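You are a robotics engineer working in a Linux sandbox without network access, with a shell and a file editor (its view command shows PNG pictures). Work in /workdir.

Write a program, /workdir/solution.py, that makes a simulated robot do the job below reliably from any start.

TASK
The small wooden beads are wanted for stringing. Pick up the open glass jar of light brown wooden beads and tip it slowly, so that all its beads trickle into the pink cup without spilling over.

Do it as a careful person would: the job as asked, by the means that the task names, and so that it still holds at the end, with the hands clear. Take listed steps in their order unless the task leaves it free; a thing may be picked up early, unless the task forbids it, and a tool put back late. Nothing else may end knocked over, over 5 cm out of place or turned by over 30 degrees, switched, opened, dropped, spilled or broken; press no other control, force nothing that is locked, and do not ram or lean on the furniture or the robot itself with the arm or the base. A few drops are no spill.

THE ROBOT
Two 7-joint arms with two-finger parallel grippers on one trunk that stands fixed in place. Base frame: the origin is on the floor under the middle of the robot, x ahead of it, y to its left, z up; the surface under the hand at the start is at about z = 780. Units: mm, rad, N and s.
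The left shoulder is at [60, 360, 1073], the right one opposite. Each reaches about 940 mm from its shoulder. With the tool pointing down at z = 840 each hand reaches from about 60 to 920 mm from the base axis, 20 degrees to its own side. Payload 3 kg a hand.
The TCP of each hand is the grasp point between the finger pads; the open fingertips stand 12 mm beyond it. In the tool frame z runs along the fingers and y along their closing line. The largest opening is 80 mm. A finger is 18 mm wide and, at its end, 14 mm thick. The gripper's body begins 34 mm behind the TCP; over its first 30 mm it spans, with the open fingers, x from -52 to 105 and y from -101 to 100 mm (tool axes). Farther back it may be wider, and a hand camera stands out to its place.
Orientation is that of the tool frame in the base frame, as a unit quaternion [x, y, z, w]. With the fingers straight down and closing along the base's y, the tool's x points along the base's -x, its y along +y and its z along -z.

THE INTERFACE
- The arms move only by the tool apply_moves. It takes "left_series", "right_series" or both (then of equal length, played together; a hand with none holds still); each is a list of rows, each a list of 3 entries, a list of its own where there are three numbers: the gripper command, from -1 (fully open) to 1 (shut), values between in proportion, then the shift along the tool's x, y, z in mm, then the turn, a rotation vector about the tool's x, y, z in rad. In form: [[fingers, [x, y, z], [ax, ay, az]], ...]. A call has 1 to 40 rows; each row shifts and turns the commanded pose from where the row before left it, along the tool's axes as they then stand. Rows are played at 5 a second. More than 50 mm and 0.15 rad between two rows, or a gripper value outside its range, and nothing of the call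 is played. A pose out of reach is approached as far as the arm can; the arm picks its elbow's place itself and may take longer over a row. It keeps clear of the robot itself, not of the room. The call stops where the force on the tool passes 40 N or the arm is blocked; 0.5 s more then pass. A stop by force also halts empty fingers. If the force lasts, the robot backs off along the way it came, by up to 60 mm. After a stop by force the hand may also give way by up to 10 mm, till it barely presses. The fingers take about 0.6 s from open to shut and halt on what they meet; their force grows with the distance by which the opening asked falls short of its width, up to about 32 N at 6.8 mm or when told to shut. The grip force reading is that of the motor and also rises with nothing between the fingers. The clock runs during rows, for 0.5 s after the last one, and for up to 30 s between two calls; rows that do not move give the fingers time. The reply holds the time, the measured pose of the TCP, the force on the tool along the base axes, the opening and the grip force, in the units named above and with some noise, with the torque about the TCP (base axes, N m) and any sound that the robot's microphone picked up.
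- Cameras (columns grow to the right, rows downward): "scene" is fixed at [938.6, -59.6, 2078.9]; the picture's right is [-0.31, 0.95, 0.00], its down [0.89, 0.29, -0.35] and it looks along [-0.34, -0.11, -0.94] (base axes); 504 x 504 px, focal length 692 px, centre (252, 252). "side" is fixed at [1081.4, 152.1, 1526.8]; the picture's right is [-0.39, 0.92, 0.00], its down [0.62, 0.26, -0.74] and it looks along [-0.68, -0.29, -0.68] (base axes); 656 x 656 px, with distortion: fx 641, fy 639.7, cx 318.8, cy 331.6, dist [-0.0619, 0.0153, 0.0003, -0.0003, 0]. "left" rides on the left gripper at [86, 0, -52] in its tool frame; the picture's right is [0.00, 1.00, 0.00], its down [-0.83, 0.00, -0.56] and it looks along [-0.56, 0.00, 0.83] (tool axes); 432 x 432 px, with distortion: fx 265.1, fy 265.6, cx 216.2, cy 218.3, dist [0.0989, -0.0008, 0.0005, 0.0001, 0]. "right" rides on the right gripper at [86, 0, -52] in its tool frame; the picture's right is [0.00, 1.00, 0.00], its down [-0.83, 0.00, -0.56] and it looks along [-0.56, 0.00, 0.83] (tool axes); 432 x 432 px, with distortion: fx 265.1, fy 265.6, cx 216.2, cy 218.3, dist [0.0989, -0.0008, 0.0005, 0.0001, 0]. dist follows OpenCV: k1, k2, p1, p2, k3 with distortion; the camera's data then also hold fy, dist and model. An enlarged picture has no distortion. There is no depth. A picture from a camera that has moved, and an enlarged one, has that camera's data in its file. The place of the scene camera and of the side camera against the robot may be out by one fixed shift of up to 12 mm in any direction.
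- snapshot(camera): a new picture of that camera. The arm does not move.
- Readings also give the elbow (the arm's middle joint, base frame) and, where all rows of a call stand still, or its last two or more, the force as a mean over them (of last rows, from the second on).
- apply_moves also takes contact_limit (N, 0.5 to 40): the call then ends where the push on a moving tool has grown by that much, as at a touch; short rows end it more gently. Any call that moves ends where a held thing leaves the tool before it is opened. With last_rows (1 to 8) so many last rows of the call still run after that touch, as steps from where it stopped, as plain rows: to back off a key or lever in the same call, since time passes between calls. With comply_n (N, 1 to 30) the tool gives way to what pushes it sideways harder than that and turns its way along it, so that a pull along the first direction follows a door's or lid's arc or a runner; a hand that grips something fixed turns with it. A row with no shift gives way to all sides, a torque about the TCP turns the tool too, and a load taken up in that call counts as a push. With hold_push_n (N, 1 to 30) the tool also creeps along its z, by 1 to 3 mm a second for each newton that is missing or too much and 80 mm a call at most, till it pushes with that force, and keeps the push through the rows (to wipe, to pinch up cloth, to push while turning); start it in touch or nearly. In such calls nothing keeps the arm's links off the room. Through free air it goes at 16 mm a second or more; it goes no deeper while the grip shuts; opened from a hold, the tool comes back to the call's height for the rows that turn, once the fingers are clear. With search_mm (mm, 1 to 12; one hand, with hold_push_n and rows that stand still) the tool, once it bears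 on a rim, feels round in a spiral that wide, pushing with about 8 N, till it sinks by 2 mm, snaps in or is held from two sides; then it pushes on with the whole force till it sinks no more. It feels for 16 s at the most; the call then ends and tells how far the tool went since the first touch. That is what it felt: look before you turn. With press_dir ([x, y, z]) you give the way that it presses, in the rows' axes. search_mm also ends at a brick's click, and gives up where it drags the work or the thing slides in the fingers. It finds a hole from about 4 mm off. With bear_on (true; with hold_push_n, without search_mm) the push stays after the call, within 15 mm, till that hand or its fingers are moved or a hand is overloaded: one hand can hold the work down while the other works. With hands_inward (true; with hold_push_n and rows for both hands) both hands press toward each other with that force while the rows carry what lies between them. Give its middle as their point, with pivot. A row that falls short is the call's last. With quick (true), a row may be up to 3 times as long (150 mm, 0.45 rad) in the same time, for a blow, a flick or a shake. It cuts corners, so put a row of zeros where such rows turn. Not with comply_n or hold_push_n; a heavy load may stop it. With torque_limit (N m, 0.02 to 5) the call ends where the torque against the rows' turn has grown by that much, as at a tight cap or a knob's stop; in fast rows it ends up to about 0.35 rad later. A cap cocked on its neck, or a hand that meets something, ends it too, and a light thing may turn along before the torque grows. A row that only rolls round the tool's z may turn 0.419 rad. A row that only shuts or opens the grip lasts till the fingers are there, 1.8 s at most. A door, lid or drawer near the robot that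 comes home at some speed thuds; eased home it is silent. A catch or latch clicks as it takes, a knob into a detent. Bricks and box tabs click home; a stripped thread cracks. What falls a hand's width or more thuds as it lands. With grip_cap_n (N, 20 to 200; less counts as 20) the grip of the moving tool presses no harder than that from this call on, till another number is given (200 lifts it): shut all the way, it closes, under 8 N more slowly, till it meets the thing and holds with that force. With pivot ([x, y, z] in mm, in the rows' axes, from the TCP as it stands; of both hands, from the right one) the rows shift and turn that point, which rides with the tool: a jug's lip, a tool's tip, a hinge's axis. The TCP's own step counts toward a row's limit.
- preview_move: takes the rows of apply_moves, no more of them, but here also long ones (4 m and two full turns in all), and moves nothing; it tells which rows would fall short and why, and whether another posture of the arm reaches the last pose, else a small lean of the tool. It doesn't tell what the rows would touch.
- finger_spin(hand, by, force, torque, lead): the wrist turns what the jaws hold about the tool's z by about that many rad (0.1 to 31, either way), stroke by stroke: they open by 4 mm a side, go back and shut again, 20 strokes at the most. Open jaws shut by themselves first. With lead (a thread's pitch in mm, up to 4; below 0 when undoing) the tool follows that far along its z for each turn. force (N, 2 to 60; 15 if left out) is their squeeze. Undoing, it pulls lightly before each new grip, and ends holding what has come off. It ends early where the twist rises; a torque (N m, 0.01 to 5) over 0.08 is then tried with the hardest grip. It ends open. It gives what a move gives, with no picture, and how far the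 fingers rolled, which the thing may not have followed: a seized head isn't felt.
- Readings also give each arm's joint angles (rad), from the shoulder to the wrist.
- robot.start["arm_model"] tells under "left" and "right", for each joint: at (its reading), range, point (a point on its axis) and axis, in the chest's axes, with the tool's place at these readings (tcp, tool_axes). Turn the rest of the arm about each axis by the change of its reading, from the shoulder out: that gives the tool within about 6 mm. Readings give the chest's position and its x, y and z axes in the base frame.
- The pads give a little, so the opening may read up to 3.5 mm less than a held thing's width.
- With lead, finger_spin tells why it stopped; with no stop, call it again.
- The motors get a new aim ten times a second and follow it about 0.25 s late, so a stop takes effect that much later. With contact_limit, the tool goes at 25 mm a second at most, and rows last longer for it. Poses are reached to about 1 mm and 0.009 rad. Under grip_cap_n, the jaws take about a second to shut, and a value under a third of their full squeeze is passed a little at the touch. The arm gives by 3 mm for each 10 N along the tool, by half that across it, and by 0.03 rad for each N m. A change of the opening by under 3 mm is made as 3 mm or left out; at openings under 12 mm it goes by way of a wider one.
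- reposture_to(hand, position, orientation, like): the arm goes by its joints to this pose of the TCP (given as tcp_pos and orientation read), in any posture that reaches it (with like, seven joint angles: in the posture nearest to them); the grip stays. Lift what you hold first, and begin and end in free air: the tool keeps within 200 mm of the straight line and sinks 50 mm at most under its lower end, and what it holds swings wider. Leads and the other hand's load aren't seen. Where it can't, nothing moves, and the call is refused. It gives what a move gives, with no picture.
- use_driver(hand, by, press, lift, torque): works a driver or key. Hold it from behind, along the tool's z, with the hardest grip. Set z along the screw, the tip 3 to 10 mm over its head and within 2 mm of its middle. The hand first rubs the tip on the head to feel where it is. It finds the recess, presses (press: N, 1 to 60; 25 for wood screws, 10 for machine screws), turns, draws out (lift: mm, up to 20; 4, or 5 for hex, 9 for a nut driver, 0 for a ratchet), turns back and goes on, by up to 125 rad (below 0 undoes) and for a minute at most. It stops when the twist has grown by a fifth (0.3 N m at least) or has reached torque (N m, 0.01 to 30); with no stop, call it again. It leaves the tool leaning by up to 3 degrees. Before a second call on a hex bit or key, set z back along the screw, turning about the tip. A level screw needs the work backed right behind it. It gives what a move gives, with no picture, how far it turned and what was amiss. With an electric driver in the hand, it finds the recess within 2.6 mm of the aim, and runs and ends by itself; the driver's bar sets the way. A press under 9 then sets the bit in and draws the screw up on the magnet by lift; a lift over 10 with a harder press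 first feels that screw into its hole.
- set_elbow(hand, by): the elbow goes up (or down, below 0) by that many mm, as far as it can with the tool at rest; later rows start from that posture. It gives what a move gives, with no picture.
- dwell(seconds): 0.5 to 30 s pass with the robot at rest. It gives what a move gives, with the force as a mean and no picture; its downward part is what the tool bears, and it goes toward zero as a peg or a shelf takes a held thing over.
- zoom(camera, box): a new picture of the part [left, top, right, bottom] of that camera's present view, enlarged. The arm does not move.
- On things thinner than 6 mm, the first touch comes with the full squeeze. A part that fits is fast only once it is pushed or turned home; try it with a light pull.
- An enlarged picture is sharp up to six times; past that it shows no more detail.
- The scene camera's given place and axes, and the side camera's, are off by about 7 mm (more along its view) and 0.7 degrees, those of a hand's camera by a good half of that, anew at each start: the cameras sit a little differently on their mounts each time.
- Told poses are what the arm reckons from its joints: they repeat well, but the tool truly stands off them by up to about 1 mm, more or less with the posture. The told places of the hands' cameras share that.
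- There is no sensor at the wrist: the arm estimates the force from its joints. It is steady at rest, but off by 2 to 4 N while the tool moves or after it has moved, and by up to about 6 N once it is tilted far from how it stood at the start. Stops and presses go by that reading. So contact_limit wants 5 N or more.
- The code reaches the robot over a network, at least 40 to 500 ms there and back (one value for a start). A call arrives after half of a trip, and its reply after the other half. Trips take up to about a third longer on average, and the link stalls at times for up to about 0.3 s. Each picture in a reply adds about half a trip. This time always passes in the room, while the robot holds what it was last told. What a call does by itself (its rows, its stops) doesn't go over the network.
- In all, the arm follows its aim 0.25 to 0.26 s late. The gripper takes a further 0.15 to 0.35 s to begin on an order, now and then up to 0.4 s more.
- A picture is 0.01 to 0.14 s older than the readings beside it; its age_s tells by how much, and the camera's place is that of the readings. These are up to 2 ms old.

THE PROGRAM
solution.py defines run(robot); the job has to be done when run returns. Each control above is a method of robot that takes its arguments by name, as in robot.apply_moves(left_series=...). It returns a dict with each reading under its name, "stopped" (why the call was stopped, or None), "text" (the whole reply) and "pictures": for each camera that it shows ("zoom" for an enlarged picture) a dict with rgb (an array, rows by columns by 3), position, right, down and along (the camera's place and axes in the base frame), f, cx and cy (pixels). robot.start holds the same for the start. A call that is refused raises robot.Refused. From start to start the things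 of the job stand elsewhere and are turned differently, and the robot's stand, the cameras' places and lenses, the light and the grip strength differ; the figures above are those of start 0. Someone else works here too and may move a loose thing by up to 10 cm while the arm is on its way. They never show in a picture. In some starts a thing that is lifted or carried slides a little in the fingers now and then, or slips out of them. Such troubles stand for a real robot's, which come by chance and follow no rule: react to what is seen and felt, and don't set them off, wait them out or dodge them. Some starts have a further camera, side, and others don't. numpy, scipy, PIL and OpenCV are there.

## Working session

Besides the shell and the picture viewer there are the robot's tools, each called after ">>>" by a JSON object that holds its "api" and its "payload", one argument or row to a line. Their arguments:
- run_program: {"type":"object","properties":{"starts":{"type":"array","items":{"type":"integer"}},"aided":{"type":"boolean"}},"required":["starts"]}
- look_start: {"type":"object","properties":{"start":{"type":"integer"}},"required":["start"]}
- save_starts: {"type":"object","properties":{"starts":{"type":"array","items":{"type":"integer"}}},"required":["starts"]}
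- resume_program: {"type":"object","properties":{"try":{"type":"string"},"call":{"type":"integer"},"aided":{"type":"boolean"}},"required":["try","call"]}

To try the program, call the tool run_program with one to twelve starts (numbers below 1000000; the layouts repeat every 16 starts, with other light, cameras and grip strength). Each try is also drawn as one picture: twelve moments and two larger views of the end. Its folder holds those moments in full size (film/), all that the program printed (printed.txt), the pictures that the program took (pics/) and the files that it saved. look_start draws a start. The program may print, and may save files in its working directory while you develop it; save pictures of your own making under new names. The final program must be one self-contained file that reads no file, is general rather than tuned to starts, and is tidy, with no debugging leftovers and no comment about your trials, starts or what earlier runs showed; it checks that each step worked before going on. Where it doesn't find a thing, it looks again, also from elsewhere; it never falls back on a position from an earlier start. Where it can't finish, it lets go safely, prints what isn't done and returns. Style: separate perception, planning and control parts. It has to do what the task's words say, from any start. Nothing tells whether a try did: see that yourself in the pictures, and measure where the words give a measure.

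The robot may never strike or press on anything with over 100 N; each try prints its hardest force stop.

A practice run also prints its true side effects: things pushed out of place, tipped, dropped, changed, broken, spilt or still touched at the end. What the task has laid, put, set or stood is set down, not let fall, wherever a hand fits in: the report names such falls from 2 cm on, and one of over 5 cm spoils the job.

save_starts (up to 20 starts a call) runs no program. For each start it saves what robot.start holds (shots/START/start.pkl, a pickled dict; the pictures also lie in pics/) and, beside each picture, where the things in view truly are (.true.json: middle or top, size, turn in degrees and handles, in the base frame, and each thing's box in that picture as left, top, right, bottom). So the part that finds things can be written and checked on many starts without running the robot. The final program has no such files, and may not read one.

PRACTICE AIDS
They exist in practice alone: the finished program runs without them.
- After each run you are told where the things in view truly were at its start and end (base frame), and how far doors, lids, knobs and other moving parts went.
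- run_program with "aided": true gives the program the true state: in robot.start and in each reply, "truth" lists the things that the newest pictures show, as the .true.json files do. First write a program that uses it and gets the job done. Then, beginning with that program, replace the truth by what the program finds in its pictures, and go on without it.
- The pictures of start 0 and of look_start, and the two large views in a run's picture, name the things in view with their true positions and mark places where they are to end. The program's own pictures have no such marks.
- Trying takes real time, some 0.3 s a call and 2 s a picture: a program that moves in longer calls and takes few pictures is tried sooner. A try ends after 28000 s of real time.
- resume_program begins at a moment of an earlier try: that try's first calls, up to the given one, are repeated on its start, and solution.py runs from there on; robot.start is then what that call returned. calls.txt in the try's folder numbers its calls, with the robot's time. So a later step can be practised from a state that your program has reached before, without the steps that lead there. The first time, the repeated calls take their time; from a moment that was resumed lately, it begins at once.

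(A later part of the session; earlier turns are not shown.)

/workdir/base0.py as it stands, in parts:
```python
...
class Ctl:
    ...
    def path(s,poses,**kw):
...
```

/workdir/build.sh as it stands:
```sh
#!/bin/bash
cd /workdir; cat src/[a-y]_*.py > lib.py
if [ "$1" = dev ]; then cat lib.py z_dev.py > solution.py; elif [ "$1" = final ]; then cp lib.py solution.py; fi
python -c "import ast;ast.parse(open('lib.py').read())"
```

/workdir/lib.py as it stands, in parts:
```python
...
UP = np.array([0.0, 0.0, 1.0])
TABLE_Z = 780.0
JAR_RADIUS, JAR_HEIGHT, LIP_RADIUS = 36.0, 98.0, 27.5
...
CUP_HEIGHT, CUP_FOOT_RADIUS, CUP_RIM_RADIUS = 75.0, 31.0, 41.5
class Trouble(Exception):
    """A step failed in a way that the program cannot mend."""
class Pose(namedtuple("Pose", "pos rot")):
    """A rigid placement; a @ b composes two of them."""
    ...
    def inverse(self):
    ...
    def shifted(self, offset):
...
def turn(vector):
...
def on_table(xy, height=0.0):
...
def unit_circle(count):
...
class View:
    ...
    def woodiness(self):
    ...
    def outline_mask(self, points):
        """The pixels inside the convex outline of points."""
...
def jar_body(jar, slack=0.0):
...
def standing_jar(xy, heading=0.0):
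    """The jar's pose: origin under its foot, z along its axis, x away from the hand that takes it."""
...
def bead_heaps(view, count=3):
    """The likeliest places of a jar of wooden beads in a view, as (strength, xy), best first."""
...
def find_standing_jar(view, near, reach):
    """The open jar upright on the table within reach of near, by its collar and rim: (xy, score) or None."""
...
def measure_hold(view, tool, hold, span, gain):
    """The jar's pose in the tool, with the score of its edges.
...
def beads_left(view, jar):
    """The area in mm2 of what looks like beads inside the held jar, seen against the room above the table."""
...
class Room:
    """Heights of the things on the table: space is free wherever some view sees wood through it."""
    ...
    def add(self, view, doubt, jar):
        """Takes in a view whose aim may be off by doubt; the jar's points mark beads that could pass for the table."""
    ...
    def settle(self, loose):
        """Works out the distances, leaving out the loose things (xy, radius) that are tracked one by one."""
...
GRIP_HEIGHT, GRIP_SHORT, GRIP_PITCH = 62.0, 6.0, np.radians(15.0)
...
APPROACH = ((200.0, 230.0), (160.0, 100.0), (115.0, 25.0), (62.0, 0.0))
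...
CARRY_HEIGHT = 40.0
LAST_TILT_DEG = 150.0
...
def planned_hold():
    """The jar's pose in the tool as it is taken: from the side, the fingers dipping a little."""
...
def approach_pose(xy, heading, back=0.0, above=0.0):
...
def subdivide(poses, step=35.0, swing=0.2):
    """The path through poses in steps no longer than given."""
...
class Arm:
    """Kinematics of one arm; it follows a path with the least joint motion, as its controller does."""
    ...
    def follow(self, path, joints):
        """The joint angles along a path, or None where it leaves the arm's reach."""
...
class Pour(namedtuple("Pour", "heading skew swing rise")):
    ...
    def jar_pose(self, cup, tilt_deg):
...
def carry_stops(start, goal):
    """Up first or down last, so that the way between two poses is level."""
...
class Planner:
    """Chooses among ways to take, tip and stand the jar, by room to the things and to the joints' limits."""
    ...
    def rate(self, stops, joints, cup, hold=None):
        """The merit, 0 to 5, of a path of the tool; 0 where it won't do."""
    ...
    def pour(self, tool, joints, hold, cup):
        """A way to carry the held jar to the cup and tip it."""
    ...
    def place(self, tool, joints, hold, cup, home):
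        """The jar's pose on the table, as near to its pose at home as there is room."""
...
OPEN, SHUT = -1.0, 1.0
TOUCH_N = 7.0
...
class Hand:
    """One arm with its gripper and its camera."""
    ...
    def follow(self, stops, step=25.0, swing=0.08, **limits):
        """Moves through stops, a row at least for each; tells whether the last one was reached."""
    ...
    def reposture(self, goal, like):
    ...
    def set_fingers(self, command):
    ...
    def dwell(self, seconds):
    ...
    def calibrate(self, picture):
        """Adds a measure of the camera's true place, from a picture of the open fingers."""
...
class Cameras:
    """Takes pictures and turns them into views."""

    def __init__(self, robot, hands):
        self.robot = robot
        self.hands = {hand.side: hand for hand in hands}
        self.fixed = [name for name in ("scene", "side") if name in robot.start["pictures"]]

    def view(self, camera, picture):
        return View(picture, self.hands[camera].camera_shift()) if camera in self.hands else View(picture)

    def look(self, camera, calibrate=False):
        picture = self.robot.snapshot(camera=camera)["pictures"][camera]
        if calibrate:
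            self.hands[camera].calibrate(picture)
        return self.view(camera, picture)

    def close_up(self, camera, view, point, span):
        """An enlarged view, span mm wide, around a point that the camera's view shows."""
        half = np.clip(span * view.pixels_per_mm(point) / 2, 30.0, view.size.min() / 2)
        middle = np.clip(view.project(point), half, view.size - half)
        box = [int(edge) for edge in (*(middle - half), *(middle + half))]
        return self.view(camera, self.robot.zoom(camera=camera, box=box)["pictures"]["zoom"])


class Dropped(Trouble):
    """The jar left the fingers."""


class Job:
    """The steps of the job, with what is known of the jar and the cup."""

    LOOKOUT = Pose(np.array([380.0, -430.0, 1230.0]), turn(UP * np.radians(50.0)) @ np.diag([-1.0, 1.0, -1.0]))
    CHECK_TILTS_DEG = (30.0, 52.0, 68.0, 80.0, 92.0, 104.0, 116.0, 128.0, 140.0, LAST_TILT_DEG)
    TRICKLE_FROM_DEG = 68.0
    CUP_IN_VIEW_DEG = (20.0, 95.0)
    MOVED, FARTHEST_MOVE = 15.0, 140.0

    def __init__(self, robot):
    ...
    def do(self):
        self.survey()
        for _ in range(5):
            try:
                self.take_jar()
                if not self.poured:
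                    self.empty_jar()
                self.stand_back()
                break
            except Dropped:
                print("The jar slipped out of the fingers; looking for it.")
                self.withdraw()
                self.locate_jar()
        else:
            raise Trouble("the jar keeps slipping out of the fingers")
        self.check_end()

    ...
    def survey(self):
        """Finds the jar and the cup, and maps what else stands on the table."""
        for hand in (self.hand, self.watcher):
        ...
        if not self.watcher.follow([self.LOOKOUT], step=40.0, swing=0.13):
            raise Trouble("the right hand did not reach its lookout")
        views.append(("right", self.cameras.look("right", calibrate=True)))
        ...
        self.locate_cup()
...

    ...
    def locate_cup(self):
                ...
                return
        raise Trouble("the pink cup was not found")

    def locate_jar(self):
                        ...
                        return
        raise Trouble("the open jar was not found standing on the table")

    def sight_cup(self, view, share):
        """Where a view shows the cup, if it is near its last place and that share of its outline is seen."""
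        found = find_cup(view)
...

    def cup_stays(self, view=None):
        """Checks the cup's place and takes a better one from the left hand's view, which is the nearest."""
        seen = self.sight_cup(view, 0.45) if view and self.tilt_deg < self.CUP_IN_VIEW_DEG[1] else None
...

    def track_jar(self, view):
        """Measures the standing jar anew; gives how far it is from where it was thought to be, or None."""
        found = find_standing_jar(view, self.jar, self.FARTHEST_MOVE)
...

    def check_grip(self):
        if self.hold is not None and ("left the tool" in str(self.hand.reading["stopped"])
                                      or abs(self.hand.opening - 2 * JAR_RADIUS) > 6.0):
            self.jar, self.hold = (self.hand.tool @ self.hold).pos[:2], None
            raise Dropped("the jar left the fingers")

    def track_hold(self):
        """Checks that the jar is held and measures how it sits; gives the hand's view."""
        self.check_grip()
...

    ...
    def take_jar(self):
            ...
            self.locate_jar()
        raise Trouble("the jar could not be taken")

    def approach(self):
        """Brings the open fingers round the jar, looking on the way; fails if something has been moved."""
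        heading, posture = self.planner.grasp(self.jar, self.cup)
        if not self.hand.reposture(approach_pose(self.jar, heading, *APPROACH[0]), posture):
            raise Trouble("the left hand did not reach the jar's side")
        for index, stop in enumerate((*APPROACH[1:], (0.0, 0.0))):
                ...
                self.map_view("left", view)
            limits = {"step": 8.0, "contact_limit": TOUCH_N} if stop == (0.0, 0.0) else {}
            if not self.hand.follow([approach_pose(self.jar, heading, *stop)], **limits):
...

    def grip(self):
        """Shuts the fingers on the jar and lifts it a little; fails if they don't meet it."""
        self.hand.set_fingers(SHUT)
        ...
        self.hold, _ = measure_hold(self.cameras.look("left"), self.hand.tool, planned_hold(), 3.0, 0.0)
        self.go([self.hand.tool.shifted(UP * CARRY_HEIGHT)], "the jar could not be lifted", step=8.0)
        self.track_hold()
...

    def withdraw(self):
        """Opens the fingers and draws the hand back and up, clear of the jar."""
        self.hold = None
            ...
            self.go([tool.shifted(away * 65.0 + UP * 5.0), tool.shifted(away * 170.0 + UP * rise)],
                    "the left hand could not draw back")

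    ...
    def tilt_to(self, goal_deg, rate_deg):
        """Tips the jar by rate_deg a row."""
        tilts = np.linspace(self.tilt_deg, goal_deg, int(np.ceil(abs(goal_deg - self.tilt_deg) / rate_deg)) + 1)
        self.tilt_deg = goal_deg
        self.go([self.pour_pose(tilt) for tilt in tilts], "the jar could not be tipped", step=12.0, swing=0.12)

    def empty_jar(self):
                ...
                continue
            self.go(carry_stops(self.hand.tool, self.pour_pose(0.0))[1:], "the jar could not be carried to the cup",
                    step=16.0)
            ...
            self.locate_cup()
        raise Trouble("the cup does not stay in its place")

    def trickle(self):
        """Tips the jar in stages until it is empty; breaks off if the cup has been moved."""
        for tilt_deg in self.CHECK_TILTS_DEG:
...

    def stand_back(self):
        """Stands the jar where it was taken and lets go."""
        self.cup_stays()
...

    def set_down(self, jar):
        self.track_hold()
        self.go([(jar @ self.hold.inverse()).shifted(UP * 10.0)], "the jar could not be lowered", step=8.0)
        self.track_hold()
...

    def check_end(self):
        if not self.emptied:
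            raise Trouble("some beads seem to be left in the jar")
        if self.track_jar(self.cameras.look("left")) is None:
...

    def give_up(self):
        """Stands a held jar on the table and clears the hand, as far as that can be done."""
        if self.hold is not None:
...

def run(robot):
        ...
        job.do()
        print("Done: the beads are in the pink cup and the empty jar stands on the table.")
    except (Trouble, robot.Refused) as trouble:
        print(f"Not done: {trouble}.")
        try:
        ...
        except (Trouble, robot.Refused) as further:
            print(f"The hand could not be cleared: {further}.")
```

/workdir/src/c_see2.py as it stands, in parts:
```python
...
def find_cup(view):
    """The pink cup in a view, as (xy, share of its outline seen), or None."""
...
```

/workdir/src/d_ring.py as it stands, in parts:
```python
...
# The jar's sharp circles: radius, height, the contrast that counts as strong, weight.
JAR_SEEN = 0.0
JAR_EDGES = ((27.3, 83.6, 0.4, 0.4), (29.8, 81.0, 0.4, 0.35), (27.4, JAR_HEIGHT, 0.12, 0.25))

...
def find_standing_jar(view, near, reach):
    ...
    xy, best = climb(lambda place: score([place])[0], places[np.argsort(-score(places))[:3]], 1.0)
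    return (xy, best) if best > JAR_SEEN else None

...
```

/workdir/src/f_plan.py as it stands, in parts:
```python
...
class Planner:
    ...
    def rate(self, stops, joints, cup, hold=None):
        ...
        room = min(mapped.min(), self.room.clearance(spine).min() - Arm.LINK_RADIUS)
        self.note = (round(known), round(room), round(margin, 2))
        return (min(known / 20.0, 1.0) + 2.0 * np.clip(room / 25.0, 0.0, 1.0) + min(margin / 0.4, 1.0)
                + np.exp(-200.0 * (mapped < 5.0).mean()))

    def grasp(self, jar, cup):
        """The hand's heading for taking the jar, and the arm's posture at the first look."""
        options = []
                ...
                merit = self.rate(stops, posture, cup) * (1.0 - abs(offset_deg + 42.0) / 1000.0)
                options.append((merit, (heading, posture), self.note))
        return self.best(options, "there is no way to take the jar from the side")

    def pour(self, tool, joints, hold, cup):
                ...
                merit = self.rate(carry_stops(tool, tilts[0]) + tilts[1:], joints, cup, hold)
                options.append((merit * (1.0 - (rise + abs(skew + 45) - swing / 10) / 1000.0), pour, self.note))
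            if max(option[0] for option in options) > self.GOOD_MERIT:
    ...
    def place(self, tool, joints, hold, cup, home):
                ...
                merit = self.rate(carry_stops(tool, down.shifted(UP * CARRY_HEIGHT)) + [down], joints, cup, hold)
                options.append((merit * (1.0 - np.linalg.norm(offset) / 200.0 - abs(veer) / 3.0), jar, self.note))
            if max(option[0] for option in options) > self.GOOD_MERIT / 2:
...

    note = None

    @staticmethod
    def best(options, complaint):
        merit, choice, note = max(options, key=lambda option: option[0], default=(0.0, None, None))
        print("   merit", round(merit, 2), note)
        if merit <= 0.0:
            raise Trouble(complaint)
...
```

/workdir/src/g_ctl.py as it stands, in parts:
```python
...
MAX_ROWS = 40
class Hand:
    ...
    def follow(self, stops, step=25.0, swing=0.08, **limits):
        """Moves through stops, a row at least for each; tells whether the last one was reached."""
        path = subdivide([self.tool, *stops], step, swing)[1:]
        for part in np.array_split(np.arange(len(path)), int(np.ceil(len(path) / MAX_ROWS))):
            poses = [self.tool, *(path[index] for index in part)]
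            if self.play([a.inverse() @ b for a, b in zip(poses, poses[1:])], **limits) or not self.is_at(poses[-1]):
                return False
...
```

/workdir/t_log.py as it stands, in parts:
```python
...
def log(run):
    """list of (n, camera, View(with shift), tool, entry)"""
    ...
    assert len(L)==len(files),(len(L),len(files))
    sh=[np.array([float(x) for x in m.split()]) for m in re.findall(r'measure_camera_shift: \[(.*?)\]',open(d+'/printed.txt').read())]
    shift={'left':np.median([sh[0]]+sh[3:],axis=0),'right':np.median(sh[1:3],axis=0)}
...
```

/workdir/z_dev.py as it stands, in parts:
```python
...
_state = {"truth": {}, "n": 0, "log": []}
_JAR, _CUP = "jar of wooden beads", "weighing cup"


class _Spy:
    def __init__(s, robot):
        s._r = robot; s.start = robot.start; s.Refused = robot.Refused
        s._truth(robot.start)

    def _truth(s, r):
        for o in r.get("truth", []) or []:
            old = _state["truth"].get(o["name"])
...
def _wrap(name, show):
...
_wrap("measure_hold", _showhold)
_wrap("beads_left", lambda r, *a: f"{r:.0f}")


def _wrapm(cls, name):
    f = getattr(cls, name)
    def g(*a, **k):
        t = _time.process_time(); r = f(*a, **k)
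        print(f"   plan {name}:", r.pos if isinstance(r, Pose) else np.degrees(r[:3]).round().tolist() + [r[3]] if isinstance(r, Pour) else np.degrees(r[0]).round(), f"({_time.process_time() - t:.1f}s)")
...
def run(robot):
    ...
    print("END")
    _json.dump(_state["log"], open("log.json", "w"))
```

View /workdir/view/m1.png

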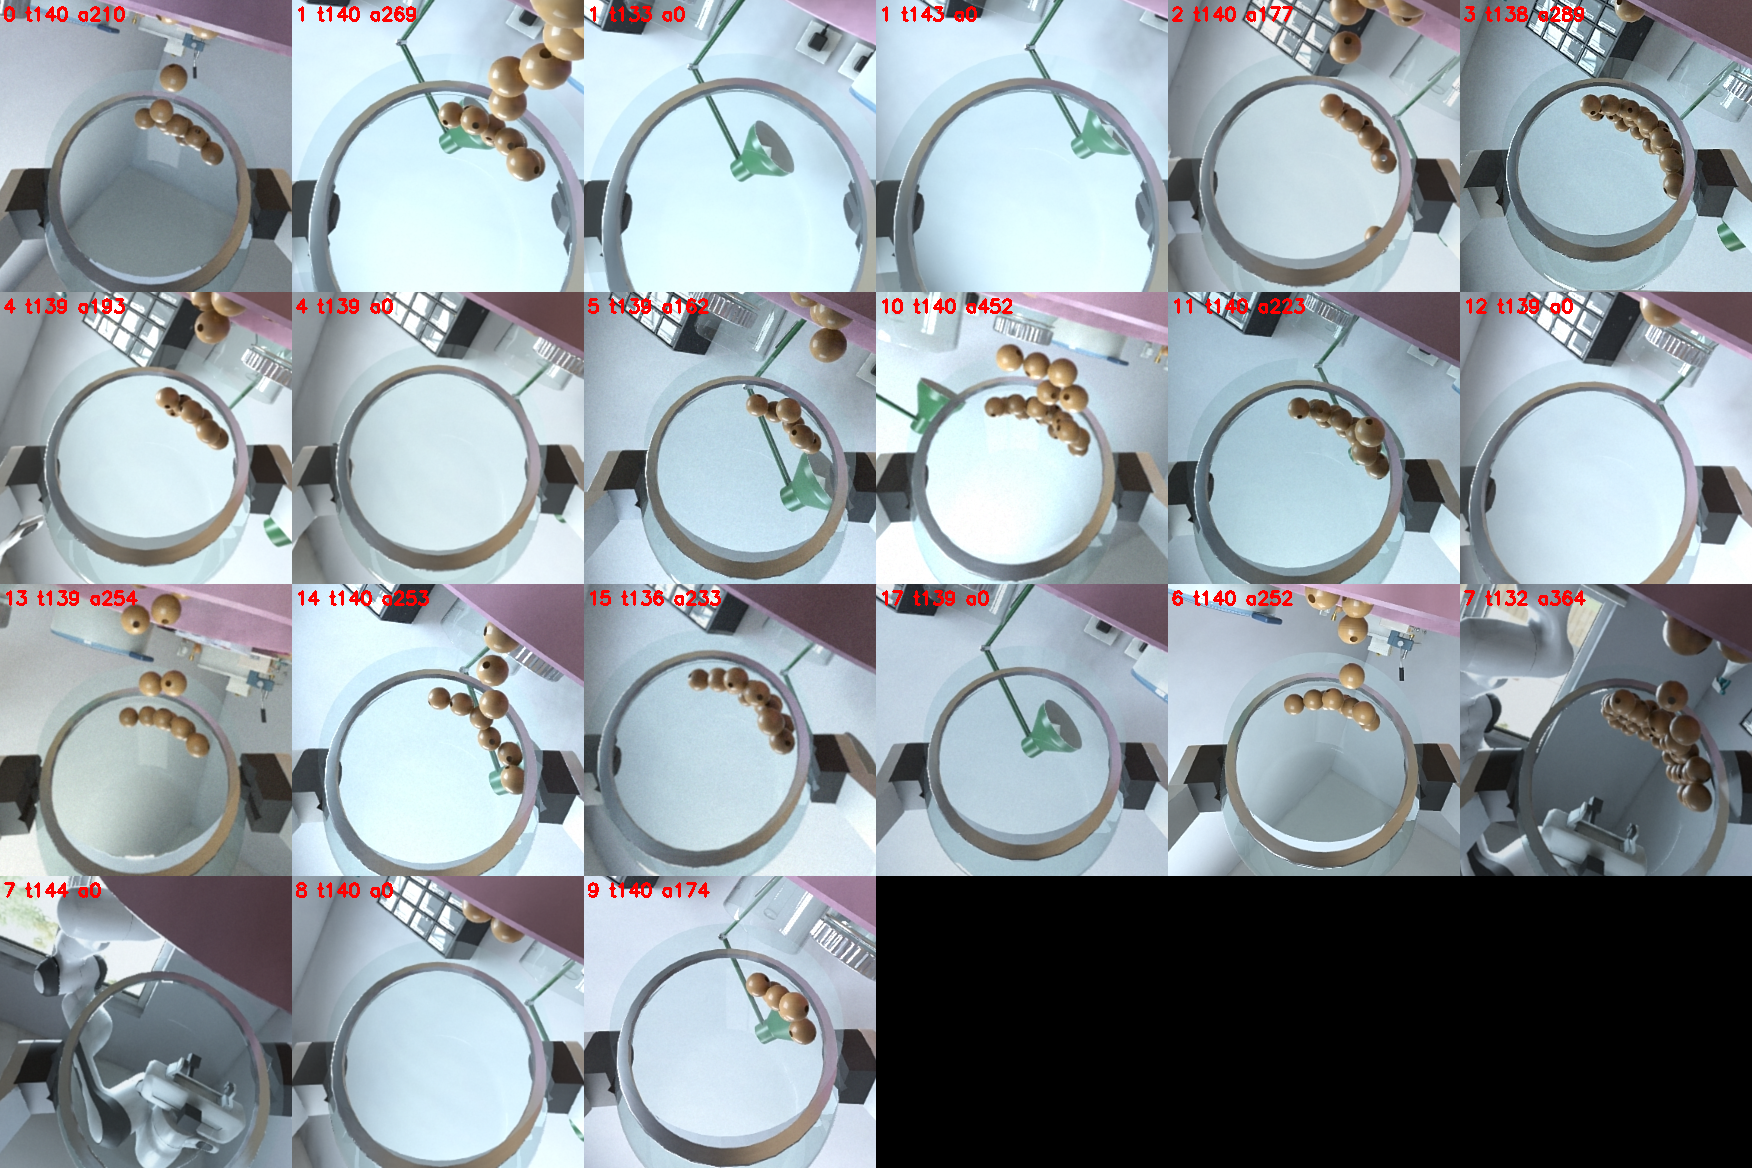

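```bash
cd /workdir && python - <<'E'
def sub(f,a,b):
    s=open(f).read(); assert s.count(a)==1,(f,a,s.count(a)); open(f,'w').write(s.replace(a,b))
sub('src/d_ring.py',"JAR_SEEN = 0.0\n","")
sub('src/d_ring.py',"best > JAR_SEEN","best > 0.58")
open('src/c_see2.py','a').write('''

def bead_share(view, cup):
    """The share of the cup's mouth in which wooden beads are seen rather than its pink inside."""
    mouth = view.outline_mask(on_table(cup, CUP_HEIGHT) + unit_circle(24) * (CUP_RIM_RADIUS - 8.0))
    return (view.woodiness() & mouth).sum() / max(mouth.sum(), 1)
''')
f='src/f_plan.py'
sub(f,"        self.note = (round(known), round(room), round(margin, 2))\n","")
sub(f,'''    def grasp(self, jar, cup):
        """The hand's heading for taking the jar, and the arm's posture at the first look."""''','''    def grasp(self, jar, cup, shunned):
        """The hand's heading for taking the jar, unlike the shunned ones if it can be, and the arm's first posture."""''')
sub(f,"                options.append((merit, (heading, posture), self.note))\n","""                likeness = sum(abs(heading - other) < np.radians(12.0) for other in shunned)
                options.append((merit * 0.75 ** likeness, (heading, posture)))
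""")
sub(f,", pour, self.note))",", pour))")
sub(f,", jar, self.note))",", jar))")
sub(f,"    note = None\n\n","")
sub(f,'''        merit, choice, note = max(options, key=lambda option: option[0], default=(0.0, None, None))
        print("   merit", round(merit, 2), note)
''','''        merit, choice = max(options, key=lambda option: option[0], default=(0.0, None))
''')
E
./build.sh; cat > /tmp/s6.py <<'E'
import sys; sys.path.insert(0,"/workdir")
from t_log import *
for d in sorted(glob.glob('/workdir/runs/00[78]_*')):
    run=os.path.basename(d); L=log(run); out=run
    for cam in('right','left','scene'):
        E=[e for e in L if e['cam']==cam and e['kind']=='snapshot']
        for e in (E[0],E[-1]):
            f=find_cup(e['view'])
            out+=f" {cam}:"+(f"{f[1]:.2f}/{bead_share(e['view'],f[0]):.2f}" if f else '----/----')
    print(out)
E
python /tmp/s6.py; cat /tmp/p2.py | head -60
```

```text
007_start0 right:1.00/0.00 right:1.00/0.41 left:0.46/0.00 left:----/---- scene:1.00/0.00 scene:1.00/0.00
007_start1 right:1.00/0.00 right:1.00/0.46 left:1.00/0.00 left:1.00/0.41 scene:1.00/0.00 scene:1.00/0.00
007_start2 right:1.00/0.00 right:0.96/0.67 left:----/---- left:----/---- scene:1.00/0.00 scene:1.00/0.00
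007_start3 right:1.00/0.00 right:1.00/0.68 left:----/---- left:----/---- scene:1.00/0.00 scene:1.00/0.00
007_start4 right:1.00/0.00 right:1.00/0.65 left:1.00/0.00 left:0.92/0.37 scene:1.00/0.00 scene:1.00/0.00
007_start5 right:1.00/0.00 right:1.00/0.51 left:1.00/0.00 left:1.00/0.37 scene:1.00/0.00 scene:1.00/0.00
008_start10 right:1.00/0.00 right:1.00/0.65 left:1.00/0.00 left:0.88/0.50 scene:1.00/0.00 scene:1.00/0.00
008_start11 right:1.00/0.00 right:1.00/0.57 left:1.00/0.00 left:1.00/0.61 scene:1.00/0.00 scene:1.00/0.00
008_start12 right:1.00/0.00 right:1.00/0.56 left:1.00/0.00 left:1.00/0.46 scene:1.00/0.00 scene:1.00/0.00
008_start13 right:1.00/0.00 right:0.96/0.25 left:1.00/0.00 left:1.00/0.52 scene:1.00/0.00 scene:1.00/0.00
008_start14 right:0.96/0.00 right:1.00/0.56 left:1.00/0.00 left:1.00/0.44 scene:1.00/0.00 scene:1.00/0.00
008_start15 right:1.00/0.00 right:1.00/0.46 left:1.00/0.00 left:1.00/0.35 scene:1.00/0.00 scene:1.00/0.00
008_start16 right:0.96/0.00 right:0.96/0.00 left:0.42/0.00 left:0.67/0.00 scene:1.00/0.00 scene:1.00/0.00
008_start17 right:1.00/0.00 right:0.96/0.25 left:1.00/0.00 left:1.00/0.19 scene:1.00/0.00 scene:1.00/0.00
008_start6 right:1.00/0.00 right:1.00/0.42 left:1.00/0.00 left:0.83/0.82 scene:1.00/0.00 scene:1.00/0.00
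008_start7 right:0.96/0.00 right:0.96/0.87 left:----/---- left:----/---- scene:1.00/0.00 scene:1.00/0.00
008_start8 right:1.00/0.00 right:1.00/0.67 left:1.00/0.00 left:1.00/0.53 scene:1.00/0.00 scene:1.00/0.00
008_start9 right:0.96/0.00 right:0.96/0.42 left:1.00/0.00 left:1.00/0.42 scene:1.00/0.00 scene:1.00/0.00
import sys; sys.path.insert(0,"/workdir"); sys.path.insert(0,"/tmp")
from t_common import *
from p1 import true_room
from multiprocessing import Pool
class P2(namedtuple("P2","heading skew swing a b")):
    def jar_pose(self,cup,t):
        h=self.heading+self.swing*np.clip((t-self.a)/(self.b-self.a),0,1)
        return Pour(h,self.skew,0,0).jar_pose(cup,t)
def one(i):
    s,T=shot(i);arm=Arm(s,'left');pl=Planner(arm,true_room(T['jar of turquoise glass beads']))
    jar,cup=T[JAR][:2],T[CUP][:2]
    m,H,q,room,mar=pl.grasp(jar,cup)
    stops=[approach_pose(jar,H,*st) for st in (*APPROACH,(0,0),(0,40))]
    q2=arm.follow(subdivide(stops),q)[-1];hold=planned_hold()
    arm.limits[5,0]=0.0
    res=[]
    for off,skew,swing,(a,b) in itertools.product((-5,-20,-35,-50,-65,-80),(-25,-35,-45,-55,-65,35,50),(20,-10,-40,-70,-100),((10,90),(30,148))):
        pour=P2(arm.bearing(cup)+np.radians(off),np.radians(skew),np.radians(swing),a,b)
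        tilts=[pour.jar_pose(cup,t)@hold.inverse() for t in np.linspace(0,148,20)]
        m,room,mar=pl.rate(subdivide(carry_stops(stops[-1],tilts[0])+tilts[1:]),q2,cup,hold)
        res.append((round(float(m),2),off,skew,swing,b,round(float(room)),round(float(mar),2)))
    res.sort(reverse=True)
    return i,cup,res
if __name__=='__main__':
    R=Pool(2).map(one,[0,9,10,13,14,2])
    for i,cup,res in R: print(i,cup,res[:9],sum(r[0]>4 for r in res),[r for r in res if r[2]>0][:2])
```

```bash
cd /workdir && cat > src/h_job.py <<'E'


class Dropped(Trouble):
    """The jar left the fingers."""


class Job:
    """The steps of the job, with what is known of the jar and the cup."""

    LOOKOUT = Pose(np.array([380.0, -430.0, 1230.0]), turn(UP * np.radians(50.0)) @ np.diag([-1.0, 1.0, -1.0]))
    CHECK_TILTS_DEG = (30.0, 52.0, 68.0, 80.0, 92.0, 104.0, 116.0, 128.0, 140.0, LAST_TILT_DEG)
    FURTHER_TILTS_DEG = (158.0, 165.0, 165.0)
    TRICKLE_FROM_DEG = 68.0
    CUP_IN_VIEW_DEG = (20.0, 95.0)
    MOVED, FARTHEST_MOVE = 15.0, 140.0
    TRIES = 6

    def __init__(self, robot):
        self.robot = robot
        self.hand, self.watcher = Hand(robot, "left"), Hand(robot, "right")
        self.cameras = Cameras(robot, (self.hand, self.watcher))
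        self.room = Room()
        self.planner = Planner(Arm(robot.start, "left"), self.room)
        self.jar = self.cup = None  # where they stand
        self.home = None  # the jar's pose where it was first taken
        self.hold = None  # the jar's pose in the tool, while it is held
        self.pour, self.pour_cup, self.tilt_deg = None, None, 0.0
        self.poured = self.emptied = False

    def do(self):
        self.survey()
        for _ in range(self.TRIES):
            try:
                self.take_jar()
                if not self.poured:
                    self.empty_jar()
                self.stand_back()
                break
            except Dropped:
                print("The jar slipped out of the fingers; looking for it.")
                self.withdraw()
                self.locate_jar()
        else:
            raise Trouble("the jar keeps slipping out of the fingers")
        self.check_end()

    # Looking

    def survey(self):
        """Finds the jar and the cup, and maps what else stands on the table."""
        for hand in (self.hand, self.watcher):
            hand.calibrate(self.robot.start["pictures"][hand.side])
        views = [(name, self.cameras.view(name, picture)) for name, picture in self.robot.start["pictures"].items()]
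        if not self.watcher.follow([self.LOOKOUT], step=40.0, swing=0.13):
            raise Trouble("the right hand did not reach its lookout")
        views.append(("right", self.cameras.look("right", calibrate=True)))
        views += [(name, self.cameras.look(name)) for name in self.cameras.fixed]
        self.locate_cup()
        self.locate_jar()
        for name, view in views:
            self.map_view(name, view)

    def map_view(self, camera, view):
        self.room.add(view, 18.0 if camera in self.cameras.fixed else 8.0, jar_body(standing_jar(self.jar), 15.0))
        self.room.settle([(self.jar, JAR_RADIUS + 30.0), (self.cup, CUP_RIM_RADIUS + 22.0)])

    def views(self, cameras):
        """Views from one camera after another; then again, with the empty left hand raised out of the way."""
        yield from ((camera, self.cameras.look(camera)) for camera in cameras)
        if self.hold is None:
            self.go([Pose(np.array(self.ASIDE), self.hand.tool.rot)], "the left hand could not move aside")
            yield from ((camera, self.cameras.look(camera)) for camera in cameras)

    def locate_cup(self):
        """Finds the cup anew; gives the view that showed it."""
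        for _, view in self.views(("right", *self.cameras.fixed, "left")):
            found = find_cup(view)
            if found:
                self.cup = found[0]
                return view
        raise Trouble("the pink cup was not found")

    def locate_jar(self):
        """Finds the standing jar anew: near its last place if it has one, else by its beads."""
        if self.jar is not None and self.track_jar(self.cameras.look("left")) is not None:
            return
        for camera, view in self.views((*self.cameras.fixed, "right", "left")):
            searches = [] if self.jar is None else [(self.jar, self.FARTHEST_MOVE)]
            searches += [(heap, 55.0) for _, heap in bead_heaps(view)
                         if np.linalg.norm(heap - self.cup) > CUP_RIM_RADIUS + 15.0]
            for near, reach in searches:
                close_up = self.cameras.close_up(camera, view, on_table(near, 70.0), 2 * reach + 110.0)
                found = find_standing_jar(close_up, near, reach)
                if found:
                    self.jar = found[0]
                    return
        raise Trouble("the open jar was not found standing on the table")

    def sight_cup(self, view, share):
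        """Where a view shows the cup, if it is near its last place and that share of its outline is seen."""
        found = find_cup(view)
        if found and found[1] >= share and np.linalg.norm(found[0] - self.cup) < self.FARTHEST_MOVE:
            return found[0]
        return None

    def cup_stays(self, view=None):
        """Checks the cup's place and takes a better one from the left hand's view, which is the nearest."""
        seen = self.sight_cup(view, 0.45) if view and self.tilt_deg < self.CUP_IN_VIEW_DEG[1] else None
        if seen is not None and np.linalg.norm(seen - self.cup) < self.MOVED:
            self.cup = seen
            return True
        if seen is None:
            seen = self.sight_cup(self.cameras.look("right"), 0.6)
        if seen is None:
            return not self.CUP_IN_VIEW_DEG[0] < self.tilt_deg < self.CUP_IN_VIEW_DEG[1]
        if np.linalg.norm(seen - self.cup) < self.MOVED:
            return True
        self.cup = seen
        return False

    def track_jar(self, view):
        """Measures the standing jar anew; gives how far it is from where it was thought to be, or None."""
        found = find_standing_jar(view, self.jar, self.FARTHEST_MOVE)
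        if not found:
            return None
        moved = np.linalg.norm(found[0] - self.jar)
        self.jar = found[0]
        return moved

    def check_grip(self):
        if self.hold is not None and ("left the tool" in str(self.hand.reading["stopped"])
                                      or abs(self.hand.opening - 2 * JAR_RADIUS) > 6.0):
            self.jar, self.hold = (self.hand.tool @ self.hold).pos[:2], None
            raise Dropped("the jar left the fingers")

    def track_hold(self):
        """Checks that the jar is held and measures how it sits; gives the hand's view."""
        self.check_grip()
        view = self.cameras.look("left")
        self.hold, score = measure_hold(view, self.hand.tool, self.hold, 7.5, 0.07)
        if score < 0.28:
            self.hold, _ = measure_hold(view, self.hand.tool, self.hold, 21.0, 0.1)
        return view

    def jar_is_empty(self):
        self.hand.dwell(1.5)
        view = self.track_hold()
        return beads_left(view, self.hand.tool @ self.hold) < 12.0

    def check_end(self):
        if not self.emptied:
            raise Trouble("some beads seem to be left in the jar")
        self.locate_jar()
        view = self.locate_cup()
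        if bead_share(view, self.cup) < 0.03:
            raise Trouble("no beads are seen in the pink cup")

    # Moving

    def go(self, stops, complaint, **options):
        reached = self.hand.follow(stops, **options)
        self.check_grip()
        if not reached:
            raise Trouble(complaint)

    def take_jar(self):
        shunned = []
        for _ in range(self.TRIES):
            heading, posture = self.planner.grasp(self.jar, self.cup, shunned)
            if self.approach(heading, posture) and self.grip(heading):
                return
            shunned.append(heading)
            self.withdraw()
            self.locate_cup()
            self.locate_jar()
        raise Trouble("the jar could not be taken")

    def approach(self, heading, posture):
        """Brings the open fingers round the jar, looking on the way; fails if something has been moved."""
        if not self.hand.reposture(approach_pose(self.jar, heading, *APPROACH[0]), posture):
            raise Trouble("the left hand did not reach the jar's side")
        for index, stop in enumerate((*APPROACH[1:], (0.0, 0.0))):
            view = self.cameras.look("left", calibrate=index < 2 and self.home is None)
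            moved = self.track_jar(view)
            if moved is None or moved > (3 * self.MOVED if index == 0 else self.MOVED) or not self.cup_stays():
                return False
            if index < 2:
                self.map_view("left", view)
            limits = {"step": 8.0, "contact_limit": TOUCH_N} if stop == (0.0, 0.0) else {}
            if not self.hand.follow([approach_pose(self.jar, heading, *stop)], **limits):
                return False
        moved = self.track_jar(self.cameras.look("left"))
        return moved is not None and moved < 6.0

    def grip(self, heading):
        """Shuts the fingers on the jar and lifts it a little; fails if they don't meet it."""
        self.hand.set_fingers(SHUT)
        if abs(self.hand.opening - 2 * JAR_RADIUS) > 4.0:
            return False
        self.home = self.home or standing_jar(self.jar, heading)
        self.hold, _ = measure_hold(self.cameras.look("left"), self.hand.tool, planned_hold(), 3.0, 0.0)
        self.go([self.hand.tool.shifted(UP * CARRY_HEIGHT)], "the jar could not be lifted", step=8.0)
        self.track_hold()
        return True

    def withdraw(self):
        """Opens the fingers and draws the hand back and up, clear of the jar."""
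        self.hold = None
        if self.hand.fingers != OPEN:
            self.hand.set_fingers(OPEN)
        tool = self.hand.tool
        away = -tool.rot[:, 2] * [1.0, 1.0, 0.0] if self.tilt_deg < 20.0 else np.zeros(3)
        rise = TABLE_Z + GRIP_HEIGHT + APPROACH[0][1] - tool.pos[2]
        self.tilt_deg = 0.0
        if rise > 10.0:
            self.go([tool.shifted(away * 65.0 + UP * 5.0), tool.shifted(away * 170.0 + UP * rise)],
                    "the left hand could not draw back")

    def carry(self, goal):
        """Carries the upright jar in short legs to a pose of the tool; breaks off if the cup has been moved."""
        path = subdivide(carry_stops(self.hand.tool, goal), 16.0, 0.075)[1:]
        for leg in portions(path, 6):
            if not self.cup_stays():
                return False
            self.go(leg, "the jar could not be carried")
        return True

    def pour_pose(self, tilt_deg):
        return self.pour.jar_pose(self.pour_cup, tilt_deg) @ self.hold.inverse()

    def tipping(self, goal_deg, rate_deg):
        """The tool's poses from the present tilt to another, rate_deg apart."""
        count = int(np.ceil(abs(goal_deg - self.tilt_deg) / rate_deg)) + 1
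        return [self.pour_pose(tilt) for tilt in np.linspace(self.tilt_deg, goal_deg, count)]

    def tilt_to(self, goal_deg, rate_deg):
        """Tips the jar by rate_deg a row."""
        poses, self.tilt_deg = self.tipping(goal_deg, rate_deg), goal_deg
        self.go(poses, "the jar could not be tipped", step=12.0, swing=0.12)

    def empty_jar(self):
        for _ in range(self.TRIES):
            self.pour = self.planner.pour(self.hand.tool, self.hand.joints, self.hold, self.cup)
            self.pour_cup = self.cup
            if self.carry(self.pour_pose(0.0)):
                self.poured = self.trickle()
                self.tilt_to(0.0, 3.0)
            self.track_hold()
            if self.poured:
                return
            self.locate_cup()
        raise Trouble("the cup does not stay in its place")

    def trickle(self):
        """Tips the jar in stages until it is empty; breaks off if the cup has been moved."""
        for tilt_deg in self.CHECK_TILTS_DEG:
            if not self.cup_stays(self.track_hold()):
                return False
            self.pour_cup = self.cup
            self.tilt_to(tilt_deg, 2.0 if tilt_deg <= self.TRICKLE_FROM_DEG else 0.8)
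        self.emptied = self.jar_is_empty()
        for tilt_deg in self.FURTHER_TILTS_DEG:
            if self.emptied:
                break
            self.tilt_to(LAST_TILT_DEG - 20.0, 2.0)
            has_room = self.planner.rate(self.tipping(tilt_deg, 8.0), self.hand.joints, self.cup, self.hold) > 0.0
            self.tilt_to(tilt_deg if has_room else LAST_TILT_DEG, 1.5)
            self.emptied = self.jar_is_empty()
        return True

    def stand_back(self):
        """Stands the jar where it was taken and lets go."""
        for _ in range(self.TRIES):
            jar = self.planner.place(self.hand.tool, self.hand.joints, self.hold, self.cup, self.home)
            if self.carry((jar @ self.hold.inverse()).shifted(UP * CARRY_HEIGHT)):
                self.set_down(jar)
                return
        raise Trouble("the cup does not stay in its place")

    def set_down(self, jar):
        self.track_hold()
        self.go([(jar @ self.hold.inverse()).shifted(UP * 10.0)], "the jar could not be lowered", step=8.0)
        self.track_hold()
        down = jar @ self.hold.inverse()
        for _ in range(3):
            self.hand.follow([down.shifted(-UP * 3.0)], step=1.5, contact_limit=TOUCH_N)
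            self.check_grip()
            if self.hand.tool.pos[2] < down.pos[2] + 2.5:
                break
        self.jar = jar.pos[:2]
        self.withdraw()

    def give_up(self):
        """Stands a held jar on the table and clears the hand, as far as that can be done."""
        if self.hold is not None:
            if self.tilt_deg > 0.0:
                self.tilt_to(0.0, 3.0)
            self.stand_back()
        else:
            self.withdraw()


def run(robot):
    job = Job(robot)
    try:
        job.do()
        print("Done: the beads are in the pink cup and the empty jar stands on the table.")
    except (Trouble, robot.Refused) as trouble:
        print(f"Not done: {trouble}.")
        try:
            job.give_up()
        except (Trouble, robot.Refused) as further:
            print(f"The hand could not be cleared: {further}.")
E
grep -n "#93\|#63\|#64\|#65" runs/008_start{7,15,6}/printed.txt | cut -c1-220; for d in runs/00[78]_*; do grep -E "apply_moves" $d/printed.txt | tail -4 | head -2 | cut -c1-140 | sed 's/stopped in row/row/; s/(left hand): the force on the tool changed//'| tr '\n' ' '; echo; done
```

```text
runs/008_start7/printed.txt:79:#63 apply_moves t=122.8 stop=stopped in row 8 (left hand): the force on the tool changed  L=[813.9, 206.1, 847.2] F=[-1.2, 2.4, 1.3] w=70.3 g=40.3 q=[0.11, 0.82, 0.045, 1.625, 2.368, 0.656,
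runs/008_start7/printed.txt:80:#64 apply_moves t=124.4 stop=stopped in row 5 (left hand): the force on the tool changed  L=[814.2, 205.6, 847.3] F=[-0.3, 3.6, 1.4] w=70.3 g=40.2 q=[0.112, 0.822, 0.044, 1.621, 2.367, 0.65
runs/008_start7/printed.txt:81:#65 apply_moves t=125.9 stop=stopped in row 4 (left hand): the force on the tool changed  L=[814.5, 205.4, 847.0] F=[-0.3, 2.7, 1.6] w=70.3 g=40.5 q=[0.112, 0.824, 0.045, 1.618, 2.367, 0.64
runs/008_start15/printed.txt:77:#63 apply_moves t=134.9 stop=stopped in row 10 (left hand): the force on the tool changed L=[662.6, 3.9, 841.1] F=[0.1, -1.8, 2.1] w=70.6 g=22.7 q=[0.209, 0.775, 0.161, 1.745, 1.581, 0.956
runs/008_start15/printed.txt:78:#64 apply_moves t=137.0 stop=None L=[662.4, 4.9, 841.1] F=[0.7, -1.7, 2.1] w=80.0 g=0.0 q=[0.208, 0.775, 0.161, 1.747, 1.581, 0.958, 0.672] 
runs/008_start15/printed.txt:79:#65 apply_moves t=140.5 stop=None L=[654.4, 164.4, 1071.0] F=[0.1, -1.9, 0.6] w=80.0 g=0.0 q=[0.002, 0.244, 0.054, 1.977, 1.314, 1.253, 0.979] 
runs/008_start6/printed.txt:77:#63 apply_moves t=132.9 stop=stopped in row 9 (left hand): the force on the tool changed  L=[713.1, -90.9, 842.6] F=[1.3, 0.4, -1.2] w=71.3 g=26.2 q=[0.311, 0.935, 0.286, 1.501, 2.267, 0.64
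runs/008_start6/printed.txt:78:#64 apply_moves t=134.7 stop=None L=[713.1, -90.9, 842.6] F=[1.0, 0.8, -0.9] w=80.0 g=0.0 q=[0.311, 0.935, 0.286, 1.501, 2.267, 0.641, 0.37] 
runs/008_start6/printed.txt:79:#65 apply_moves t=138.0 stop=None L=[631.5, 52.0, 1071.8] F=[-0.2, 0.9, -1.9] w=80.0 g=0.0 q=[0.056, 0.129, 0.346, 2.169, 2.066, 0.721, 0.721] 
#61 apply_moves t=118.4 stop=row 5  by as much as was asked; the commanded pose now lie #62 apply_moves t=120.1 stop=row 5  by as much as was asked; the commanded pose now lie 
#85 apply_moves t=167.3 stop=None L=[778.1, 183.5, 853.0] F=[2.7, 2.9, -1.5] w=69.2 g=24.0 q=[0.084, 0.763, 0.056, 1.742, 2.135, 0.826, 0.53 #87 apply_moves t=170.9 stop=row 10  by as much as was asked; the commanded pose now li 
#58 apply_moves t=116.6 stop=None L=[770.1, 218.7, 852.9] F=[-1.5, 1.2, -2.0] w=69.1 g=23.0 q=[0.07, 0.705, 0.059, 1.829, 2.41, 0.744, 0.379 #60 apply_moves t=120.6 stop=row 9  by as much as was asked; the commanded pose now lie 
#58 apply_moves t=108.7 stop=None L=[840.6, 92.4, 855.2] F=[-1.0, 0.5, -0.1] w=69.1 g=40.3 q=[0.218, 0.967, 0.099, 1.349, 2.246, 0.559, 0.58 #60 apply_moves t=112.8 stop=row 9  by as much as was asked; the commanded pose now lie 
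#82 apply_moves t=199.5 stop=None L=[654.2, 180.3, 857.7] F=[0.9, 1.0, 0.7] w=69.2 g=27.8 q=[0.014, 0.546, 0.082, 2.129, 1.953, 1.012, 0.44] #84 apply_moves t=203.8 stop=row 9  by as much as was asked; the commanded pose now lie 
#57 apply_moves t=116.2 stop=None L=[609.0, 95.2, 852.3] F=[-0.5, -1.4, -0.8] w=70.6 g=23.0 q=[0.028, 0.709, 0.131, 1.897, 1.375, 1.306, 0.5 #59 apply_moves t=120.0 stop=row 9  by as much as was asked; the commanded pose now lie 
#61 apply_moves t=126.0 stop=None L=[636.0, 17.2, 851.9] F=[0.4, 0.7, 3.0] w=70.3 g=23.1 q=[0.232, 0.627, 0.19, 2.023, 2.299, 0.869, 0.298]  #63 apply_moves t=130.6 stop=None L=[635.7, 18.2, 841.7] F=[-2.0, 1.8, 7.9] w=70.3 g=23.0 q=[0.229, 0.651, 0.187, 2.014, 2.286, 0.887, 0.291 
#60 apply_moves t=117.7 stop=None L=[684.4, 58.9, 852.3] F=[-0.1, -0.5, -1.0] w=69.3 g=28.2 q=[0.12, 0.723, 0.166, 1.864, 1.911, 0.976, 0.49 #62 apply_moves t=121.8 stop=row 9   L=[685.4, 58.3, 842.2] F=[-0.3, -0.5, -0.2] w=69.3 
#61 apply_moves t=105.5 stop=None L=[765.2, 46.2, 851.6] F=[0.3, -0.7, 3.9] w=69.7 g=44.1 q=[0.178, 0.874, 0.145, 1.574, 1.965, 0.843, 0.6]  #63 apply_moves t=109.0 stop=None L=[765.5, 45.8, 842.1] F=[-0.4, -1.3, 10.3] w=69.7 g=43.0 q=[0.176, 0.897, 0.145, 1.562, 1.967, 0.845, 0.5 
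#91 apply_moves t=173.6 stop=None L=[736.3, 105.0, 852.4] F=[1.8, 0.4, 0.9] w=71.5 g=31.9 q=[0.014, 0.742, 0.281, 1.827, 2.334, 0.754, 0.279 #93 apply_moves t=178.7 stop=row 9   L=[735.7, 104.8, 842.6] F=[3.1, 2.0, 3.3] w=71.5 g 
#61 apply_moves t=119.3 stop=None L=[642.3, 111.4, 852.1] F=[-2.2, 0.3, 0.8] w=70.5 g=33.6 q=[0.052, 0.672, 0.099, 1.948, 1.606, 1.176, 0.53 #63 apply_moves t=123.1 stop=row 9   L=[641.7, 110.1, 842.2] F=[-0.2, 0.6, 2.3] w=70.5  
#61 apply_moves t=130.4 stop=None L=[662.1, 5.2, 850.5] F=[1.6, -0.8, 2.5] w=70.6 g=22.6 q=[0.209, 0.752, 0.159, 1.759, 1.578, 0.96, 0.686]  #63 apply_moves t=134.9 stop=row 10  L=[662.6, 3.9, 841.1] F=[0.1, -1.8, 2.1] w=70.6 g= 
#60 apply_moves t=64.0 stop=None L=[637.0, 131.3, 1070.6] F=[3.4, 3.1, 2.4] w=80.0 g=0.0 q=[0.133, 0.038, 0.157, 2.267, 2.138, 0.689, 0.702] #66 apply_moves t=69.4 stop=None L=[712.8, 38.6, 942.3] F=[1.8, 3.3, 2.6] w=80.0 g=0.0 q=[0.23, 0.543, 0.178, 1.874, 2.353, 0.661, 0.435]  
#60 apply_moves t=123.0 stop=None L=[777.7, 182.4, 851.3] F=[-0.6, -0.5, 2.8] w=70.5 g=26.3 q=[0.072, 0.759, 0.087, 1.758, 2.265, 0.789, 0.4 #62 apply_moves t=127.2 stop=None L=[778.6, 181.9, 841.5] F=[-0.8, -1.8, 6.3] w=70.5 g=25.5 q=[0.068, 0.785, 0.089, 1.745, 2.278, 0.812, 0.4 
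#61 apply_moves t=128.4 stop=None L=[713.1, -90.1, 852.1] F=[1.8, 2.1, -1.4] w=71.3 g=25.8 q=[0.311, 0.913, 0.286, 1.513, 2.267, 0.634, 0.37 #63 apply_moves t=132.9 stop=row 9   L=[713.1, -90.9, 842.6] F=[1.3, 0.4, -1.2] w=71.3  
#64 apply_moves t=124.4 stop=row 5   L=[814.2, 205.6, 847.3] F=[-0.3, 3.6, 1.4] w=70.3  #65 apply_moves t=125.9 stop=row 4   L=[814.5, 205.4, 847.0] F=[-0.3, 2.7, 1.6] w=70.3  
#61 apply_moves t=102.4 stop=None L=[702.6, 4.5, 851.5] F=[-0.7, 0.3, -1.0] w=71.0 g=42.9 q=[0.199, 0.792, 0.195, 1.733, 1.984, 0.862, 0.515 #63 apply_moves t=105.9 stop=row 9   L=[701.9, 4.0, 842.0] F=[-0.9, 1.8, 2.2] w=71.0 g= 
#61 apply_moves t=114.7 stop=None L=[657.7, 76.0, 851.7] F=[1.0, 0.9, 0.3] w=71.3 g=42.5 q=[0.222, 0.595, 0.115, 2.077, 2.445, 0.904, 0.251] #63 apply_moves t=118.5 stop=row 9   L=[659.4, 75.7, 842.1] F=[2.4, 0.9, 2.4] w=71.3 g= 
```

```bash
cd /workdir && python - <<'E'
def sub(f,a,b):
    s=open(f).read(); assert s.count(a)==1,(f,a,s.count(a)); open(f,'w').write(s.replace(a,b))
f='src/h_job.py'
sub(f,'''            self.go([Pose(np.array(self.ASIDE), self.hand.tool.rot)], "the left hand could not move aside")
''','''            self.hand.follow([Pose(self.ASIDE, self.hand.tool.rot)], step=40.0)
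''')
sub(f,"    CHECK_TILTS_DEG = (30","    ASIDE = np.array([520.0, 400.0, 1200.0])\n    CHECK_TILTS_DEG = (30")
sub('src/g_ctl.py','''        path = subdivide([self.tool, *stops], step, swing)[1:]
        for part in np.array_split(np.arange(len(path)), int(np.ceil(len(path) / MAX_ROWS))):
            poses = [self.tool, *(path[index] for index in part)]
''','''        for part in portions(subdivide([self.tool, *stops], step, swing)[1:], MAX_ROWS):
            poses = [self.tool, *part]
''')
open('src/a_head.py','a').write('''

def portions(items, most):
    """A list cut into parts of about equal length, none longer than most."""
    cuts = np.linspace(0, len(items), int(np.ceil(len(items) / most)) + 1).round().astype(int)
    return [items[begin:end] for begin, end in zip(cuts, cuts[1:])]
''')
f='z_dev.py'
sub(f,'_JAR, _CUP = "jar of wooden beads", "weighing cup"\n','''_JAR, _CUP = "jar of wooden beads", "weighing cup"
import builtins as _b
_lines = []


def print(*a):
    line = " ".join(str(x) for x in a); _lines.append(line)
    if line.startswith(("Done", "Not done", "The ", "Trace", "   !!")):
        _b.print(line[:60] if line.startswith("Done") else line)
''')
sub(f,'''    _json.dump(_state["log"], open("log.json", "w"))''','''    _json.dump(_state["log"], open("log.json", "w"))
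    open("dev.txt", "w").write("\\n".join(_lines) + "\\n")''')
sub(f,'''_wrap("beads_left", lambda r, *a: f"{r:.0f}")''','''_wrap("beads_left", lambda r, *a: f"{r:.0f}")
_wrap("bead_share", lambda r, *a: f"{r:.2f}")
_best = Planner.best
def _best2(options, complaint):
    print("   merit", round(max([o[0] for o in options], default=0), 2))
    return _best(options, complaint)
Planner.best = staticmethod(_best2)''')
E
sed -i "s#open(d+'/printed.txt')#open(d+('/dev.txt' if os.path.exists(d+'/dev.txt') else '/printed.txt'))#" t_log.py
cat > sm.sh <<'E'
#!/bin/bash
for d in runs/$1_*; do echo -n "${d#runs/}: "; grep -E 'merit|plan (grasp|pour)|slipped|beads_left|bead_share|left the tool|Not done|cleared|Error|sound|thud|!! moved|standing_jar.*None' $d/dev.txt | sed -e 's/np.float64//' -e 's/ q=.*\]//' -e 's/([0-9.]*s)//' -e 's/merit/m/' -e 's/plan //' -e 's/\.0\b//g' | cut -c1-170 | tr '\n' ';' | sed 's/  */ /g'; grep measure_hold $d/dev.txt | tail -1 | sed 's/.*pivot/ pivot/; s/([0-9.]*s)//'; done
E
./build.sh dev; cat /tmp/e1.py
```

```text
import sys; sys.path.insert(0,"/workdir")
from t_log import *
rows=[]
for run in sys.argv[1:]:
    L=log(run);ims=[]
    lf=[e for e in L if e['cam']=='left' and e['raw']['left_gripper_width']<77]
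    def tilt(e): return np.degrees(np.arccos((e['tool']@planned_hold()).rot[2,2]))
    for t in (0,92,116,128,150):
        e=min(lf[:14],key=lambda e:abs(tilt(e)-t));ims.append(cv2.resize(e['view'].rgb.astype(np.uint8),(300,300),interpolation=cv2.INTER_AREA))
    e=L[-1];v=e['view'];c=np.array([x for x in L if CUP in x['T']][-1]['T'][CUP]['centre']);u=v.project(c).astype(int)
    im=np.pad(v.rgb.astype(np.uint8),((60,60),(60,60),(0,0)))[u[1]+10:u[1]+110,u[0]+10:u[0]+110];ims.append(cv2.resize(im,(300,300),interpolation=cv2.INTER_CUBIC))
    r=np.hstack(ims);cv2.putText(r,run,(3,14),0,0.5,(255,0,0),1);rows.append(r)
Image.fromarray(np.vstack(rows)).save('/workdir/view/m1.png')
```

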